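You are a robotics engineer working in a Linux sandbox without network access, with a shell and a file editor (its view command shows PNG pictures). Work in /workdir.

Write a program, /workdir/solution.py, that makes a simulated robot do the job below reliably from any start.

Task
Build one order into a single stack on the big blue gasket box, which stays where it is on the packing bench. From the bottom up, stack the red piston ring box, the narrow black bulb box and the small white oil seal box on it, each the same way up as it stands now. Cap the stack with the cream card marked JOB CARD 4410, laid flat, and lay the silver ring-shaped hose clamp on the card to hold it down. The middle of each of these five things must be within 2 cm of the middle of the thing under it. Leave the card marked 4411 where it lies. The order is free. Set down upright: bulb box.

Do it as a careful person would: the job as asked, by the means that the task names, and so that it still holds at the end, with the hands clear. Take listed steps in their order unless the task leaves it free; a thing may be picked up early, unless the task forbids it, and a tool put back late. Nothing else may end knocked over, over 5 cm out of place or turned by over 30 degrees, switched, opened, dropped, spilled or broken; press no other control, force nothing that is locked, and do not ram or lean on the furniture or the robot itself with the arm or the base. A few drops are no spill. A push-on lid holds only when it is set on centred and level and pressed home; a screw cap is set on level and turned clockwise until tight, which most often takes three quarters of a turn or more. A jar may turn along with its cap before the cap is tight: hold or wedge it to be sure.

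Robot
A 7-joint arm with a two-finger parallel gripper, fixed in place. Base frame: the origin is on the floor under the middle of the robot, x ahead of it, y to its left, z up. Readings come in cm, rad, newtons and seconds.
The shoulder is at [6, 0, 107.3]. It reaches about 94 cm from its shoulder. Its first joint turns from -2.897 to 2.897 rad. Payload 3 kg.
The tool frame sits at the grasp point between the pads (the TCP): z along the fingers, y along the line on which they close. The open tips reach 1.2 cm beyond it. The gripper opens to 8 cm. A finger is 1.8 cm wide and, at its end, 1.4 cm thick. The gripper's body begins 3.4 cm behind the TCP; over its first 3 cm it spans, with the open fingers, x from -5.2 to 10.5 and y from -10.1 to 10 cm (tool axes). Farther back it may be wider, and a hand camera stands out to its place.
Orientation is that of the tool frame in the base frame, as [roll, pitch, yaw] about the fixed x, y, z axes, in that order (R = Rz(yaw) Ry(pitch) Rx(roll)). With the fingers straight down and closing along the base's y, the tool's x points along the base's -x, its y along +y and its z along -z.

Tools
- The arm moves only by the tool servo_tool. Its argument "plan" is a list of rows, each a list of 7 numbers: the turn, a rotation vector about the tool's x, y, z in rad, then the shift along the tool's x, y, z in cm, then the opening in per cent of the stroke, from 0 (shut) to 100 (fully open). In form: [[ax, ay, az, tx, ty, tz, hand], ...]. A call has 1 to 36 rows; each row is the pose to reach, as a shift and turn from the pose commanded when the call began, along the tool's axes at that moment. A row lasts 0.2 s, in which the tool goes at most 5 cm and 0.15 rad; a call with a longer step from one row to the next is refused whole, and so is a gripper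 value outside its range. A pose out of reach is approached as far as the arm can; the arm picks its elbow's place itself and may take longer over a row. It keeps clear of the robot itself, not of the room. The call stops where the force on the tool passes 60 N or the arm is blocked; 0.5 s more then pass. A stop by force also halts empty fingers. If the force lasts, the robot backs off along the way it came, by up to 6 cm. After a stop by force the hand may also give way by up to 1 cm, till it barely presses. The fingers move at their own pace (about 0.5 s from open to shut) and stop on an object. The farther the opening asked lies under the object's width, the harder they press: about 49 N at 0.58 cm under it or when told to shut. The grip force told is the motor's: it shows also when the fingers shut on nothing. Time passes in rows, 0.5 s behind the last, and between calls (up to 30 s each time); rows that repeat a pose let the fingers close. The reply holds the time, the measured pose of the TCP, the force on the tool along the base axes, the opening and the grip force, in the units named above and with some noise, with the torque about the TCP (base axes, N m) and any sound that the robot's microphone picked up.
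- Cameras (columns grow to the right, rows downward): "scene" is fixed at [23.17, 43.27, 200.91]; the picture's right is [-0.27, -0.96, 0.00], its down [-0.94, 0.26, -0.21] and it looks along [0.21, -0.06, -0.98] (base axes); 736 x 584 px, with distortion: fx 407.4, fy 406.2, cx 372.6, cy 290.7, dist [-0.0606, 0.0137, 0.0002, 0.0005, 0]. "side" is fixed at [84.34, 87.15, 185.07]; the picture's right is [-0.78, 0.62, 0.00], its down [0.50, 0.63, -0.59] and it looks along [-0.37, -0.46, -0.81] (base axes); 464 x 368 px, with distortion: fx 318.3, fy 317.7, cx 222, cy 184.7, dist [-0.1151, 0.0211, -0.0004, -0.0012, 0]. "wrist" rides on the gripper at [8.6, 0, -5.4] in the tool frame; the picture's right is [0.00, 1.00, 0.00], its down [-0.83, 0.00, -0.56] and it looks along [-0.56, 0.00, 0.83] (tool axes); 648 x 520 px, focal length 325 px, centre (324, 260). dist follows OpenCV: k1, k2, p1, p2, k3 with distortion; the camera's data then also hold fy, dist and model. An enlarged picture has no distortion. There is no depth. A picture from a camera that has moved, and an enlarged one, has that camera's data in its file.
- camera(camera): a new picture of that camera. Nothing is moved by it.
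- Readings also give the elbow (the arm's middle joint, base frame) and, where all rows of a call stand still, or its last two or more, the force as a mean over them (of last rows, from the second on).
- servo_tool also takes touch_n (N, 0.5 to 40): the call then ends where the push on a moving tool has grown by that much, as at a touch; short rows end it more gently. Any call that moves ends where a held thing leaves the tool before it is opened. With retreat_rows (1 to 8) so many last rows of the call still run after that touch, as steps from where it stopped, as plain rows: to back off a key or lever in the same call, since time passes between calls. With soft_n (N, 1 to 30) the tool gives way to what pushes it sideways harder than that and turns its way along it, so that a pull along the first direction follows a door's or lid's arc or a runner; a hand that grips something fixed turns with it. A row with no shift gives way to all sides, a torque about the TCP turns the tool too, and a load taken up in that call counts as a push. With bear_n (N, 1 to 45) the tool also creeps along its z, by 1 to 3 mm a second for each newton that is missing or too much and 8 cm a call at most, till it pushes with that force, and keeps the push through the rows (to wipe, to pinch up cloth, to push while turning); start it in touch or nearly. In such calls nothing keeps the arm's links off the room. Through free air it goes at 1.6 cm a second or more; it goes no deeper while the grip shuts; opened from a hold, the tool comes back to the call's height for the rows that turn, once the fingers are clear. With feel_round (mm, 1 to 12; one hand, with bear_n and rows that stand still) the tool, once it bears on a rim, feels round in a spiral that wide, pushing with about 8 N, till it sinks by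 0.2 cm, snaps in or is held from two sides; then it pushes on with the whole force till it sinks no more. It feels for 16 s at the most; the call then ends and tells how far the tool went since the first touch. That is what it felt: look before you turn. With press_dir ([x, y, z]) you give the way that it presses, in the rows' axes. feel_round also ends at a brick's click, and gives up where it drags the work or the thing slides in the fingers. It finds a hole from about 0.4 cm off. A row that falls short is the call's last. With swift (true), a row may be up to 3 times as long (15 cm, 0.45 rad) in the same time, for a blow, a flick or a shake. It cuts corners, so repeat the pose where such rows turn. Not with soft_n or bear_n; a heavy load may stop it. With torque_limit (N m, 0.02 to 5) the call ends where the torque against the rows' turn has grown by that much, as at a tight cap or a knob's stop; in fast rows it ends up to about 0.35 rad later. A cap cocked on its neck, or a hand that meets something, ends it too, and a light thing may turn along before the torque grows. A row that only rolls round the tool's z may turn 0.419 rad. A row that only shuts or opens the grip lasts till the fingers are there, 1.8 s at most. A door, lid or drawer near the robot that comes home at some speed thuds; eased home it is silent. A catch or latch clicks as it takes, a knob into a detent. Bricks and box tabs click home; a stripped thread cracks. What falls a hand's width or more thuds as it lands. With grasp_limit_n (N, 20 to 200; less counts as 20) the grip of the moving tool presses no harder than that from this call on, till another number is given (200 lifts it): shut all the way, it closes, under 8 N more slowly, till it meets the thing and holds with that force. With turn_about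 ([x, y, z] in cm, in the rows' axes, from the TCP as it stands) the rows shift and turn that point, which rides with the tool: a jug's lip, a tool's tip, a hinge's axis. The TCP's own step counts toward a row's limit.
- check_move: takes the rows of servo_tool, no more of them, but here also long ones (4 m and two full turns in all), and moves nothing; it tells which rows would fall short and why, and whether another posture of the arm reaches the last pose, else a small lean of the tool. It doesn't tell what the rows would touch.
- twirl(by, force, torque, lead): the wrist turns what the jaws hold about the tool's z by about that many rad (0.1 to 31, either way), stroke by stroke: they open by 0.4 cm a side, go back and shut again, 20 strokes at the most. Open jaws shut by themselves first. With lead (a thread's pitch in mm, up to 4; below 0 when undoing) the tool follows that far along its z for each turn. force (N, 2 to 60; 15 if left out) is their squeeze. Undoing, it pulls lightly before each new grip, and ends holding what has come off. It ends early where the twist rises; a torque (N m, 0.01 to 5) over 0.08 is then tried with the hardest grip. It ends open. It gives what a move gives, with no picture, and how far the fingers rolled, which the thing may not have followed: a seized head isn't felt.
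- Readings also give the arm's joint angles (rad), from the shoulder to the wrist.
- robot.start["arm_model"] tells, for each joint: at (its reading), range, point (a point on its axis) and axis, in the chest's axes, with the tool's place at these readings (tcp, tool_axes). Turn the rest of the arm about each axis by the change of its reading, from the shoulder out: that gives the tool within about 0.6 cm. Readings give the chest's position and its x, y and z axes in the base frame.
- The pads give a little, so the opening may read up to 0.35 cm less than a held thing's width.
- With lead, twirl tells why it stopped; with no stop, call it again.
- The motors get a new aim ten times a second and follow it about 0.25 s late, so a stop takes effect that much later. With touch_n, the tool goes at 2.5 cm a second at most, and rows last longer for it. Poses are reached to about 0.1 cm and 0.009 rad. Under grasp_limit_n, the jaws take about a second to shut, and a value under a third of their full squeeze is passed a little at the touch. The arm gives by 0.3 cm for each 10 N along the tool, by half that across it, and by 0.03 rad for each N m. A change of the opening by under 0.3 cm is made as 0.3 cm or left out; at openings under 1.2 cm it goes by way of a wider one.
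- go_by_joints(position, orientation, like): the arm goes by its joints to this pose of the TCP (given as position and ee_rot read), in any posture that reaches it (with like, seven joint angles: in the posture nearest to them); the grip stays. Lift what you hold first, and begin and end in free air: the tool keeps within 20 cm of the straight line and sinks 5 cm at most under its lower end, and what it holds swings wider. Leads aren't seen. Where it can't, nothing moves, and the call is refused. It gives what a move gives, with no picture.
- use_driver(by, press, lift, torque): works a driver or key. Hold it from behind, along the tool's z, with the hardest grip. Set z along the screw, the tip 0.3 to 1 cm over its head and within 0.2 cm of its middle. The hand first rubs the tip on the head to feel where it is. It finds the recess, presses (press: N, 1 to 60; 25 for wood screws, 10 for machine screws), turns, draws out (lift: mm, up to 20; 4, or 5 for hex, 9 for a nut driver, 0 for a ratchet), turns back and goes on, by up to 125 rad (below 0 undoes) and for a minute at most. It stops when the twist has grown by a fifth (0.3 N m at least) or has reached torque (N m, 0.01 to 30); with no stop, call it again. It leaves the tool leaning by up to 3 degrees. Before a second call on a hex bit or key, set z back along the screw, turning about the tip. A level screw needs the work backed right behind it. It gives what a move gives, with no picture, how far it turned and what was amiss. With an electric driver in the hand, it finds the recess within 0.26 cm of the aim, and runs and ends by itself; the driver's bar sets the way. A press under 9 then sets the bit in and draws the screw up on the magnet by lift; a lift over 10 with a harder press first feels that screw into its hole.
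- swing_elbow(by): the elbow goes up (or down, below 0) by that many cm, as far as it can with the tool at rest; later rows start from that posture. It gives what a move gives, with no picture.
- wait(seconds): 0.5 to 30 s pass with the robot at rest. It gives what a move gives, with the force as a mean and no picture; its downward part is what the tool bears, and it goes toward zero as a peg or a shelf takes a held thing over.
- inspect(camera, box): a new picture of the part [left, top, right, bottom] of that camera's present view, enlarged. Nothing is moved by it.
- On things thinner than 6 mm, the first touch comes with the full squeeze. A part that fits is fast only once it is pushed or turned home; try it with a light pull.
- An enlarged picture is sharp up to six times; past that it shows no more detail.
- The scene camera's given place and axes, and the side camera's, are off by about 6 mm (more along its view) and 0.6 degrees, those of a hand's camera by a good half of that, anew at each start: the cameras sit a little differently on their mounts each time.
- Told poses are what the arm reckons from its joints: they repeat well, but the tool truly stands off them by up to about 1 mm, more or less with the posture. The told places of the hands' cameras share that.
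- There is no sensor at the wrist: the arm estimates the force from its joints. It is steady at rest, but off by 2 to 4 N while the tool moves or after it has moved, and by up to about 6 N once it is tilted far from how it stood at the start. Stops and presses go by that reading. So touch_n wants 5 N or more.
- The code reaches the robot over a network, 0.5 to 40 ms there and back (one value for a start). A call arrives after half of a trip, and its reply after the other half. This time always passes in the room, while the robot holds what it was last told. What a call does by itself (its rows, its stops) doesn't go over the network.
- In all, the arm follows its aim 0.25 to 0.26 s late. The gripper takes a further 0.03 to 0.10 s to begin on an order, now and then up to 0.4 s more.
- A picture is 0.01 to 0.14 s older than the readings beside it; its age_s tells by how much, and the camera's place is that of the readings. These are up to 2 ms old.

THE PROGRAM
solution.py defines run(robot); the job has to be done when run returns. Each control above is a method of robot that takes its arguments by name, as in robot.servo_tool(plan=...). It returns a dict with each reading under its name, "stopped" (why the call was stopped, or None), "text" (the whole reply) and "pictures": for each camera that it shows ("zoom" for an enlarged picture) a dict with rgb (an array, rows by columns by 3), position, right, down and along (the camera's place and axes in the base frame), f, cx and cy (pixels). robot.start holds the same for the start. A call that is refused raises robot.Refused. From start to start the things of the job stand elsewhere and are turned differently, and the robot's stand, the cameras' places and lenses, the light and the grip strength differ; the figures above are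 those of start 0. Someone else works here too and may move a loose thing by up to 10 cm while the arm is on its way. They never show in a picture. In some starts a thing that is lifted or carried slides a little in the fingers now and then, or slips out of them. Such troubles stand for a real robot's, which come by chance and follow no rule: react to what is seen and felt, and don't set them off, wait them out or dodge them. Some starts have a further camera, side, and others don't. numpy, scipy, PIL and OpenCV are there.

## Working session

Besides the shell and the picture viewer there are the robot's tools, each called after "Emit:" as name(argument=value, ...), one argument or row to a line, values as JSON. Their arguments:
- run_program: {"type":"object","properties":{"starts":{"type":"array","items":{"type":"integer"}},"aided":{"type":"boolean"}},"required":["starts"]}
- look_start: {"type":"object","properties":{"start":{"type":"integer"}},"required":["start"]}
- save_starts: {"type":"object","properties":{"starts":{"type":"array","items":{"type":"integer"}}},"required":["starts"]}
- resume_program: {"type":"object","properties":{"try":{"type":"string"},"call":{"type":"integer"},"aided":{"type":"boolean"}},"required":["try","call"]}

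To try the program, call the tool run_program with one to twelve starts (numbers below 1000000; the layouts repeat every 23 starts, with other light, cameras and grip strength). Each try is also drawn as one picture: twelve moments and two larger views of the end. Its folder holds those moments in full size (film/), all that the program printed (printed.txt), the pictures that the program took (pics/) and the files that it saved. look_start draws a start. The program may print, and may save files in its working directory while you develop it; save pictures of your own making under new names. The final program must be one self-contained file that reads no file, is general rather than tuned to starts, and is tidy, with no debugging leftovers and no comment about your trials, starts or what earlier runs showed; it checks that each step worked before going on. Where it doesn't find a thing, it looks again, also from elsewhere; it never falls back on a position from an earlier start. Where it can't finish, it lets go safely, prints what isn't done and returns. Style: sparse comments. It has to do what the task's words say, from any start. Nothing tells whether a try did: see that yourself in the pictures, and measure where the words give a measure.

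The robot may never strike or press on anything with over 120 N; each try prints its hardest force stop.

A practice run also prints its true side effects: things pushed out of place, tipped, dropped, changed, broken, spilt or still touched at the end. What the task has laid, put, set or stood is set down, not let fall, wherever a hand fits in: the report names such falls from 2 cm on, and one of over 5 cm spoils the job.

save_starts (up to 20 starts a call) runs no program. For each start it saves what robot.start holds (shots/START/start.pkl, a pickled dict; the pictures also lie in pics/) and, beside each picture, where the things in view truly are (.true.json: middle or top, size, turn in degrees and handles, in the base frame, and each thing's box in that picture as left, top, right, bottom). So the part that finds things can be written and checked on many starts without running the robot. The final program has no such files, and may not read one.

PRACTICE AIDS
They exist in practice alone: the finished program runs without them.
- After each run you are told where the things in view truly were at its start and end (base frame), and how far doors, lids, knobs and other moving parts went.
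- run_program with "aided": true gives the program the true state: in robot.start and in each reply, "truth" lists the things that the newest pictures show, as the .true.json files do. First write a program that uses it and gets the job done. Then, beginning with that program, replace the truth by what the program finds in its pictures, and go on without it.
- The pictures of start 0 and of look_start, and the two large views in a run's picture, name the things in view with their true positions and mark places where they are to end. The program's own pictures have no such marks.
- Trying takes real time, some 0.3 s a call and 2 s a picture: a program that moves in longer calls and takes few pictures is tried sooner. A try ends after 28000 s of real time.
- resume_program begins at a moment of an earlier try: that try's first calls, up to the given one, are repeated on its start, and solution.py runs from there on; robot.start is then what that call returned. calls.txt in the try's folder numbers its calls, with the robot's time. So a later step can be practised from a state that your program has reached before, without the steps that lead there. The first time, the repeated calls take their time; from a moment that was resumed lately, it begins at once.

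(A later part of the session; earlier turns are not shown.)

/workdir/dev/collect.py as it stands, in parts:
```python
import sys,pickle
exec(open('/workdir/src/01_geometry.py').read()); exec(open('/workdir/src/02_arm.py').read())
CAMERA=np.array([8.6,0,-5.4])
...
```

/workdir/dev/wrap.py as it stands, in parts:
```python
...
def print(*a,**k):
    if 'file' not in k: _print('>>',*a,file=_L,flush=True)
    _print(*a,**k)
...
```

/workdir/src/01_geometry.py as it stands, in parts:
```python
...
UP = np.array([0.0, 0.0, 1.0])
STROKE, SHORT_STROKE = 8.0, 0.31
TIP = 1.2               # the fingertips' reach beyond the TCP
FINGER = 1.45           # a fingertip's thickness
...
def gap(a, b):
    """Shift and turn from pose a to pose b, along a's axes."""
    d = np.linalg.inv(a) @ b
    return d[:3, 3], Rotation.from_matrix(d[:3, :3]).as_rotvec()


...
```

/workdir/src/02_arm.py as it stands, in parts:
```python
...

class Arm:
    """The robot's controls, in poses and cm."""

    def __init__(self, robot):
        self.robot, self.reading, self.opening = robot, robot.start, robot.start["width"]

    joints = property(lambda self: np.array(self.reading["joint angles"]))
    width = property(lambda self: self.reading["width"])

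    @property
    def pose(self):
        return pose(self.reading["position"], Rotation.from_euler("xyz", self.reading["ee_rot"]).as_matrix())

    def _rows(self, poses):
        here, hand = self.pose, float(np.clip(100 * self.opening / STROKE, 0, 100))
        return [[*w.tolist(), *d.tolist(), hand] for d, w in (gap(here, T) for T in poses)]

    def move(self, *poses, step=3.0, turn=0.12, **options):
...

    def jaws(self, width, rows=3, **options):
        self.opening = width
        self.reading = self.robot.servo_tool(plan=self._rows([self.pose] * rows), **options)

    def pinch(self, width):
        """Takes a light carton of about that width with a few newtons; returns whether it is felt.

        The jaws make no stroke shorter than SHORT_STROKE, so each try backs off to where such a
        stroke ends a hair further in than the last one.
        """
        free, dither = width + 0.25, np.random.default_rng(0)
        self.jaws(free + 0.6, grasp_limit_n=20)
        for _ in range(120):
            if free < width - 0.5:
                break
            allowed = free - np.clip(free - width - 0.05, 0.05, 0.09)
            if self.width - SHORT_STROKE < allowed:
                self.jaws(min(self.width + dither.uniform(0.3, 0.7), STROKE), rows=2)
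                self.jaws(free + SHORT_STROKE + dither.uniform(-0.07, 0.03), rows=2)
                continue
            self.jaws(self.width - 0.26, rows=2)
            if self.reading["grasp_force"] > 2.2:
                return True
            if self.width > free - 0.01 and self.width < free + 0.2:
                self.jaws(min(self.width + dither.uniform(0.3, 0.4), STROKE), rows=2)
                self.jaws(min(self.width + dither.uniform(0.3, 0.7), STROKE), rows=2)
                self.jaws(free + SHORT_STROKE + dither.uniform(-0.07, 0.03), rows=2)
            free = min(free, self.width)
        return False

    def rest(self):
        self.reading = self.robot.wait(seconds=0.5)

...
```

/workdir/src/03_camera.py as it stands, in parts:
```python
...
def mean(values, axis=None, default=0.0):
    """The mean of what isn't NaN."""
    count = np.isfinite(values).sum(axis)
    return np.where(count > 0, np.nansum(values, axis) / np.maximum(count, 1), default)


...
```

```bash
cd /workdir && python - <<'EOF'
import pickle,numpy as np,cv2
o=np.array(pickle.load(open('dev/jaw.pkl','rb')))
im=np.full((700,1400,3),255,np.uint8)
for i,lim in enumerate((200,20)):
    x=o[o[:,0]==lim]
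    for v in np.arange(-1,1.01,.1):
        cv2.line(im,(int(350+700*i+v*340),0),(int(350+700*i+v*340),700),(225,225,225)); cv2.line(im,(700*i,int(350-v*340)),(700*i+700,int(350-v*340)),(225,225,225))
    for _,w,a,r,g in x: cv2.circle(im,(int(350+700*i+(a-w)*340),int(350-(r-w)*340)),3,(0,0,200),-1)
    print(lim,sorted(set(x[:,3])), 'force',x[:,4].max(),x[:,4].mean())
cv2.imwrite('v/a.png',im)
EOF
```

```text
200 [np.float64(3.4), np.float64(3.51), np.float64(3.59), np.float64(3.7), np.float64(3.81), np.float64(3.89), np.float64(4.0), np.float64(4.11), np.float64(4.22), np.float64(4.29), np.float64(4.4), np.float64(4.51), np.float64(4.59), np.float64(4.7), np.float64(4.81), np.float64(4.88), np.float64(5.0), np.float64(5.11), np.float64(5.22), np.float64(5.29), np.float64(5.4), np.float64(5.51), np.float64(5.59)] force 0.3 0.06692307692307692
20 [np.float64(3.37), np.float64(3.4), np.float64(3.48), np.float64(3.55), np.float64(3.59), np.float64(3.66), np.float64(3.77), np.float64(3.81), np.float64(3.85), np.float64(3.89), np.float64(3.96), np.float64(4.0), np.float64(4.07), np.float64(4.11), np.float64(4.18), np.float64(4.22), np.float64(4.25), np.float64(4.29), np.float64(4.37), np.float64(4.4), np.float64(4.48), np.float64(4.51), np.float64(4.55), np.float64(4.59), np.float64(4.66), np.float64(4.7), np.float64(4.74), np.float64(4.77), np.float64(4.81), np.float64(4.88), np.float64(4.96), np.float64(5.0), np.float64(5.03), np.float64(5.07), np.float64(5.11), np.float64(5.18), np.float64(5.22), np.float64(5.37), np.float64(5.44), np.float64(5.48), np.float64(5.51), np.float64(5.59)] force 0.2 0.05461538461538462
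```

View /workdir/v/a.png

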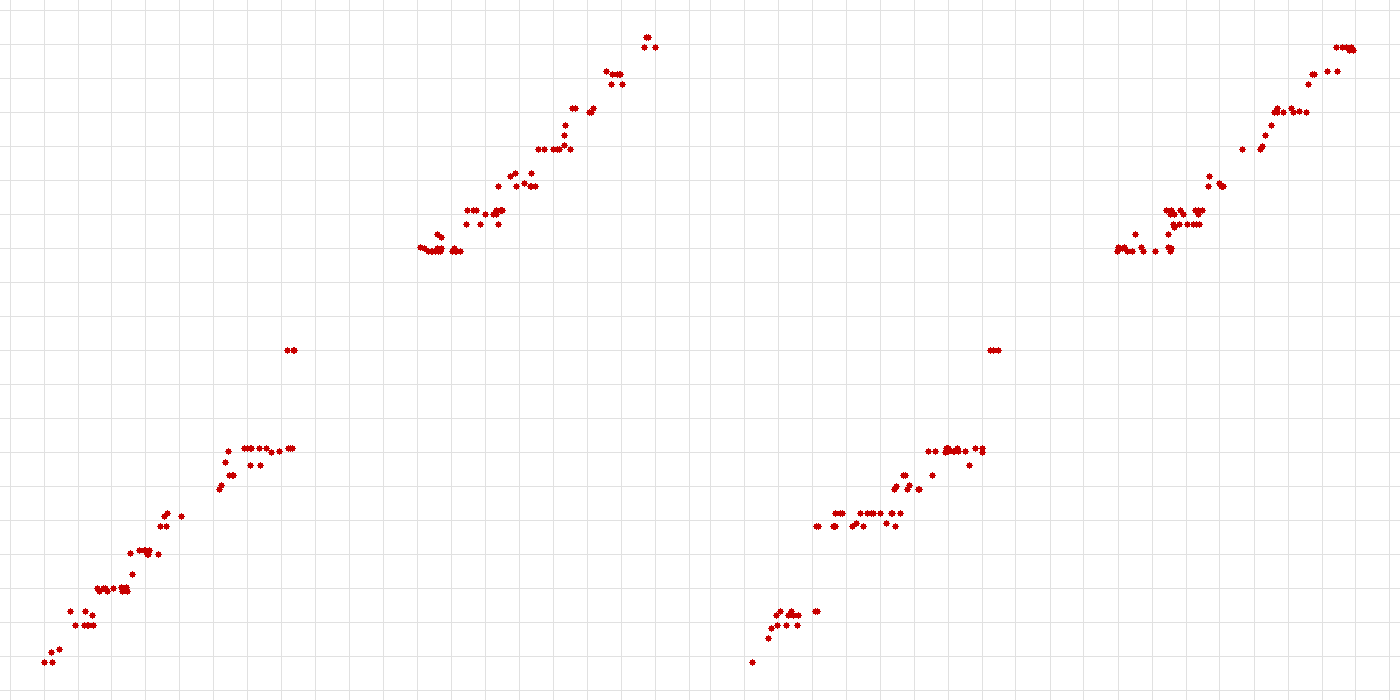

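```bash
cd /workdir && python - <<'EOF'
import pickle,numpy as np
o=np.array(pickle.load(open('dev/jaw.pkl','rb')))
for lim in (200,20):
    x=o[o[:,0]==lim]; d=x[:,3]-x[:,1]; k=np.round(d*10).astype(int)
    print(lim,' '.join(f'{v}:{d[k==v].mean():.3f}({(k==v).sum()})[{(x[:,2]-x[:,1])[k==v].min():.2f},{(x[:,2]-x[:,1])[k==v].max():.2f}]' for v in sorted(set(k))))
x=o[o[:,0]==20]
print(' '.join(f'{r-w:+.2f}>{(r*100)%10:.0f}' for _,w,a,r,g in x))
EOF
```

```text
200 -9:-0.902(4)[-0.90,-0.85] -8:-0.796(8)[-0.82,-0.75] -7:-0.700(13)[-0.74,-0.64] -6:-0.595(8)[-0.65,-0.56] -5:-0.503(6)[-0.56,-0.49] -4:-0.384(5)[-0.38,-0.34] -3:-0.301(16)[-0.37,-0.17] 0:0.000(4)[-0.18,-0.16] 3:0.298(17)[0.21,0.32] 4:0.399(15)[0.34,0.45] 5:0.493(9)[0.44,0.55] 6:0.596(8)[0.56,0.65] 7:0.698(6)[0.63,0.72] 8:0.803(7)[0.75,0.80] 9:0.905(4)[0.87,0.90]
20 -9:-0.920(1)[-0.87,-0.87] -8:-0.793(15)[-0.83,-0.68] -5:-0.497(22)[-0.69,-0.44] -4:-0.396(10)[-0.46,-0.35] -3:-0.299(16)[-0.36,-0.20] 0:0.000(3)[-0.17,-0.15] 3:0.301(15)[0.20,0.36] 4:0.391(17)[0.34,0.45] 5:0.487(6)[0.47,0.51] 6:0.602(4)[0.57,0.63] 7:0.698(9)[0.65,0.75] 8:0.810(6)[0.76,0.85] 9:0.887(6)[0.84,0.89]
+0.49>0 -0.41>9 -0.78>1 +0.30>1 +0.70>1 -0.30>1 +0.37>8 -0.48>0 +0.82>2 -0.34>8 -0.48>0 +0.60>0 +0.00>0 -0.78>2 +0.66>8 -0.29>9 +0.29>8 +0.63>1 -0.40>1 -0.30>1 -0.30>1 -0.51>0 +0.51>1 -0.92>9 +0.81>0 +0.37>7 -0.48>9 +0.41>0 -0.52>8 -0.29>9 -0.30>9 +0.89>8 -0.37>1 -0.52>9 +0.30>9 +0.29>8 -0.78>0 +0.37>7 +0.71>8 +0.70>8 -0.30>8 -0.29>9 -0.48>1 +0.48>9 +0.29>8 +0.30>8 -0.48>0 -0.30>0 +0.37>7 -0.48>9 -0.81>8 +0.81>9 +0.89>8 -0.30>8 -0.51>7 +0.40>7 -0.29>8 -0.48>0 +0.29>9 +0.71>0 -0.41>9 +0.78>7 -0.30>7 -0.48>9 -0.30>9 +0.48>7 +0.41>8 -0.52>6 -0.77>9 +0.40>9 +0.89>8 -0.52>6 -0.77>9 +0.40>9 -0.40>9 +0.88>7 -0.48>9 -0.29>0 +0.88>8 -0.81>7 +0.70>7 -0.48>9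 +0.37>6 -0.37>9 -0.52>7 +0.41>8 +0.48>6 -0.48>8 -0.81>7 +0.29>6 +0.34>0 -0.52>8 +0.70>8 +0.48>6 -0.77>9 +0.29>8 +0.30>8 -0.41>7 +0.59>6 +0.00>6 -0.77>9 +0.36>5 +0.34>9 +0.89>8 -0.52>6 -0.78>8 +0.59>7 +0.82>9 -0.85>4 -0.37>7 -0.82>5 +0.30>5 +0.40>5 +0.00>5 +0.41>6 +0.37>3 -0.29>4 +0.70>4 -0.78>6 -0.81>5 -0.48>7 +0.29>6 +0.30>6 +0.41>7 -0.41>6 +0.41>7 -0.52>5 +0.70>5 +0.82>7 -0.41>6
```

```bash
cd /workdir; cat > solution.py <<'EOF'
import numpy as np
def run(robot):
    rng=np.random.default_rng(0)
    def g(*ws,**k):
        r=robot.servo_tool(plan=[[0,0,0,0,0,0,w/8*100] for w in ws],**k); g.r=r; return r['width']
    def phase(w):
        a=[w,g(w+.3,w+.3),g(w+.7,w+.7)]; z=np.exp(2j*np.pi*np.array(a)/.1).mean(); return np.angle(z)/2/np.pi*10
    for lim in (20,200):
        g(5,5,grasp_limit_n=lim)
        for top in (5.6,6.4):
            print(lim,top,' '.join(f'{phase(g(top+rng.uniform(-.1,.1),4.55,4.55)):+.0f}' for k in range(9)))
        def quick():
            robot.servo_tool(plan=[[0,0,0,0,0,-.05,(5.8+rng.uniform(0,.4))/.08],[0,0,0,0,0,0,4.7/.08],[0,0,0,0,0,0,4.7/.08]]); return g(4.6,4.6)
        print(lim,'quick',' '.join(f'{phase(quick()):+.0f}' for k in range(9)))
EOF
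```

```text
(no output)
```

Emit:
resume_program(
  try="010_start0",
  call=71,
)

```text
start 0: the program ran to its end; ended at 339 s after 182 calls; force stops 0; side effects: none; picture: runs/016_start0/film.png
truly, at the start (base frame, cm): piston ring box middle [85.2, 9.1, 89.8], turned 6.0 degrees; gasket set box middle [59.5, 41.9, 90.1], turned 18.0 degrees; bulb box middle [18.7, 75.5, 92.3], turned 28.0 degrees; oil seal box middle [41.1, 60.1, 89.8], turned -69.0 degrees; job card middle [32.4, 76.9, 88.3], turned -45.0 degrees; hose clamp middle [47.2, 66.6, 88.9], turned 48.0 degrees
truly, at the end (base frame, cm): piston ring box middle [59.8, 42.3, 93.3], turned 45.0 degrees; gasket set box middle [59.5, 41.9, 90.1], turned 18.0 degrees; bulb box middle [18.7, 75.5, 92.3], turned 28.0 degrees; oil seal box middle [41.1, 60.1, 89.8], turned -69.0 degrees; job card middle [32.4, 76.9, 88.3], turned -45.0 degrees; hose clamp middle [47.2, 66.6, 88.9], turned 48.0 degrees; job card middle [20.4, 88.9, 88.3], turned -45.0 degrees; packing bench top left drawer middle [18.0, 102.6, 75.9], slid to 0.0 (shut 0.0, open 40.0); scrap stamp middle [46.5, 99.5, 92.2], turned -45.0 degrees; shop rag middle [-0.1, 108.0, 88.6], its own corners [[9.6, 108.0, 88.4], [9.2, 108.5, 88.6], [9.0, 108.1, 88.7], [9.0, 107.7, 88.9]], 27% lying open; tested stamp middle [52.9, 93.1, 92.2], turned -45.0 degrees; packing bench middle left drawer middle [18.0, 102.6, 64.4], slid to 0.0 (shut 0.0, open 40.0)
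truly, parts that move: packing bench top left drawer slides from 0 (shut) to 400 (open) mm: 0 at the start, 0 to 0 on the way, 0 at the end; packing bench middle left drawer slides from 0 (shut) to 400 (open) mm: 0 at the start, 0 to 0 on the way, 0 at the end
20 5.6 -3 -2 +2 +2 +2 +2 +5 +2 -2
20 6.4 -2 -1 +1 +2 +1 +2 +2 +2 +2
20 quick +3 +3 -5 -1 +1 +1 +2 +1 +1
200 5.6 +2 +0 +0 +0 +0 -1 -2 +2 -4
200 6.4 -4 -4 -4 -4 -4 -4 -4 +2 +0
200 quick +1 +1 +1 -1 -1 -1 -1 -2 -2
```

```bash
cd /workdir && python - <<'EOF'
s=open('src/02_arm.py').read()
a=s.index("    def pinch("); b=s.index("    def rest(")
s=s[:a]+'''    def pinch(self, width, force):
        """Closes on a light carton of about that width until it feels that force; returns whether it does.

        The jaws only make strokes of whole millimetres, three at least, and a millimetre too far
        dents the carton. So they back off and come in again until a stroke would end a hair
        further in than the last one.
        """
        free, wide, misses = width + 0.2, self.opening, 0
        self.jaws(wide, rows=1, grasp_limit_n=200)
        for _ in range(60):
            self.jaws(free + 0.45, rows=2, via=wide)
            step = 0.1 if free > width + 0.15 else min(0.06 + 0.003 * misses, 0.1)
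            end = self.width - 0.1 * np.floor((self.width - free + step) / 0.1)
            misses += 1
            if end < min(free - 0.015, self.width - 0.25):
                self.jaws(end, rows=3)
                if self.squeeze > force:
                    return True
                free, misses = (end + self.width) / 2, 0
                if free < width - 0.4:
                    break
        return False

'''+s[b:]
s=s.replace('''    def jaws(self, width, rows=3, **options):
        self.opening = width
        self.reading = self.robot.servo_tool(plan=self._rows([self.pose] * rows), **options)
''','''    def jaws(self, width, rows=3, via=None, **options):
        self.opening = width
        widths = ([] if via is None else [via]) + [width] * rows
        self.reading = self.robot.servo_tool(plan=[[0] * 6 + [percent(w)] for w in widths], **options)
''')
s=s.replace('''        here, hand = self.pose, float(np.clip(100 * self.opening / STROKE, 0, 100))
        return [[*w.tolist(), *d.tolist(), hand] for d, w in (gap(here, T) for T in poses)]''','''        here = self.pose
        return [[*w.tolist(), *d.tolist(), percent(self.opening)] for d, w in (gap(here, T) for T in poses)]''')
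s=s.replace('''class Arm:''','''def percent(width):
    return float(np.clip(100 * width / STROKE, 0, 100))


class Arm:''')
s=s.replace('''    width = property(lambda self: self.reading["width"])
''','''    width = property(lambda self: self.reading["width"])
    squeeze = property(lambda self: self.reading["grasp_force"])
''')
open('src/02_arm.py','w').write(s)
s=open('src/01_geometry.py').read()
s=s.replace("STROKE, SHORT_STROKE = 8.0, 0.31\n","STROKE = 8.0\n")
open('src/01_geometry.py','w').write(s)
EOF
cat > solution.py <<'EOF'
exec(open('/workdir/src/01_geometry.py').read()); exec(open('/workdir/src/02_arm.py').read())
def run(robot):
    arm=Arm(robot); j=arm.jaws; n=[0]; tr=[]
    def jaws(w,**k):
        j(w,**k); n[0]+=1
        if k.get('rows')==3: tr.append(f'{w:.2f}:{arm.width:.2f}/{arm.squeeze:.1f}'+('CRACK' if 'crack' in arm.reading['text'] else ''))
    arm.jaws=jaws
    for k,f in enumerate((1.8,1.8,1.8,1.8,7,11,14)):
        j(6.4); n[0]=0; tr.clear(); ok=arm.pinch(4.0-.04*(k%2),f); print(f,ok,n[0],*tr)
        if 'CRACK' in str(tr): break
EOF
```

```text
(no output)
```

Emit:
resume_program(
  try="010_start0",
  call=71,
)

```text
start 0: the program ran to its end; ended at 633 s after 338 calls; force stops 0; side effects: bulb box broken; picture: runs/017_start0/film.png
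truly, at the start (base frame, cm): piston ring box middle [85.2, 9.1, 89.8], turned 6.0 degrees; gasket set box middle [59.5, 41.9, 90.1], turned 18.0 degrees; bulb box middle [18.7, 75.5, 92.3], turned 28.0 degrees; oil seal box middle [41.1, 60.1, 89.8], turned -69.0 degrees; job card middle [32.4, 76.9, 88.3], turned -45.0 degrees; hose clamp middle [47.2, 66.6, 88.9], turned 48.0 degrees
truly, at the end (base frame, cm): piston ring box middle [59.8, 42.3, 93.3], turned 45.0 degrees; gasket set box middle [59.5, 41.9, 90.1], turned 18.0 degrees; bulb box middle [18.7, 75.5, 92.3], turned 29.0 degrees; oil seal box middle [41.1, 60.1, 89.8], turned -69.0 degrees; job card middle [32.4, 76.9, 88.3], turned -45.0 degrees; hose clamp middle [47.2, 66.6, 88.9], turned 48.0 degrees; job card middle [20.4, 88.9, 88.3], turned -45.0 degrees; packing bench top left drawer middle [18.0, 102.6, 75.9], slid to 0.0 (shut 0.0, open 40.0); scrap stamp middle [46.5, 99.5, 92.2], turned -45.0 degrees; shop rag middle [-0.1, 108.0, 88.6], its own corners [[9.6, 108.0, 88.4], [9.2, 108.5, 88.6], [9.0, 108.1, 88.7], [9.0, 107.7, 88.9]], 27% lying open; tested stamp middle [52.9, 93.1, 92.2], turned -45.0 degrees; packing bench middle left drawer middle [18.0, 102.6, 64.4], slid to 0.0 (shut 0.0, open 40.0)
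truly, parts that move: packing bench top left drawer slides from 0 (shut) to 400 (open) mm: 0 at the start, 0 to 0 on the way, 0 at the end; packing bench middle left drawer slides from 0 (shut) to 400 (open) mm: 0 at the start, 0 to 0 on the way, 0 at the end
1.8 False 64 4.15:4.17/0.0 4.08:4.06/0.1 3.98:3.99/0.9
1.8 False 63 4.08:4.09/0.2 4.01:4.03/0.1
1.8 True 26 4.12:4.09/0.1 4.01:4.03/0.7 3.94:3.95/2.0
1.8 True 45 4.08:4.06/0.0 4.05:4.06/0.0 4.01:3.99/0.5 3.91:3.95/2.5
7 False 66 4.15:4.17/0.0 4.12:4.13/0.2 4.11:4.13/0.0 4.08:4.06/0.1 4.05:4.06/0.0
11 False 68 4.12:4.13/0.1 4.11:4.13/0.0 4.05:4.03/0.4 3.94:3.95/1.6 3.88:3.95/3.6 3.84:3.88/0.1CRACK 3.77:3.78/0.1
```

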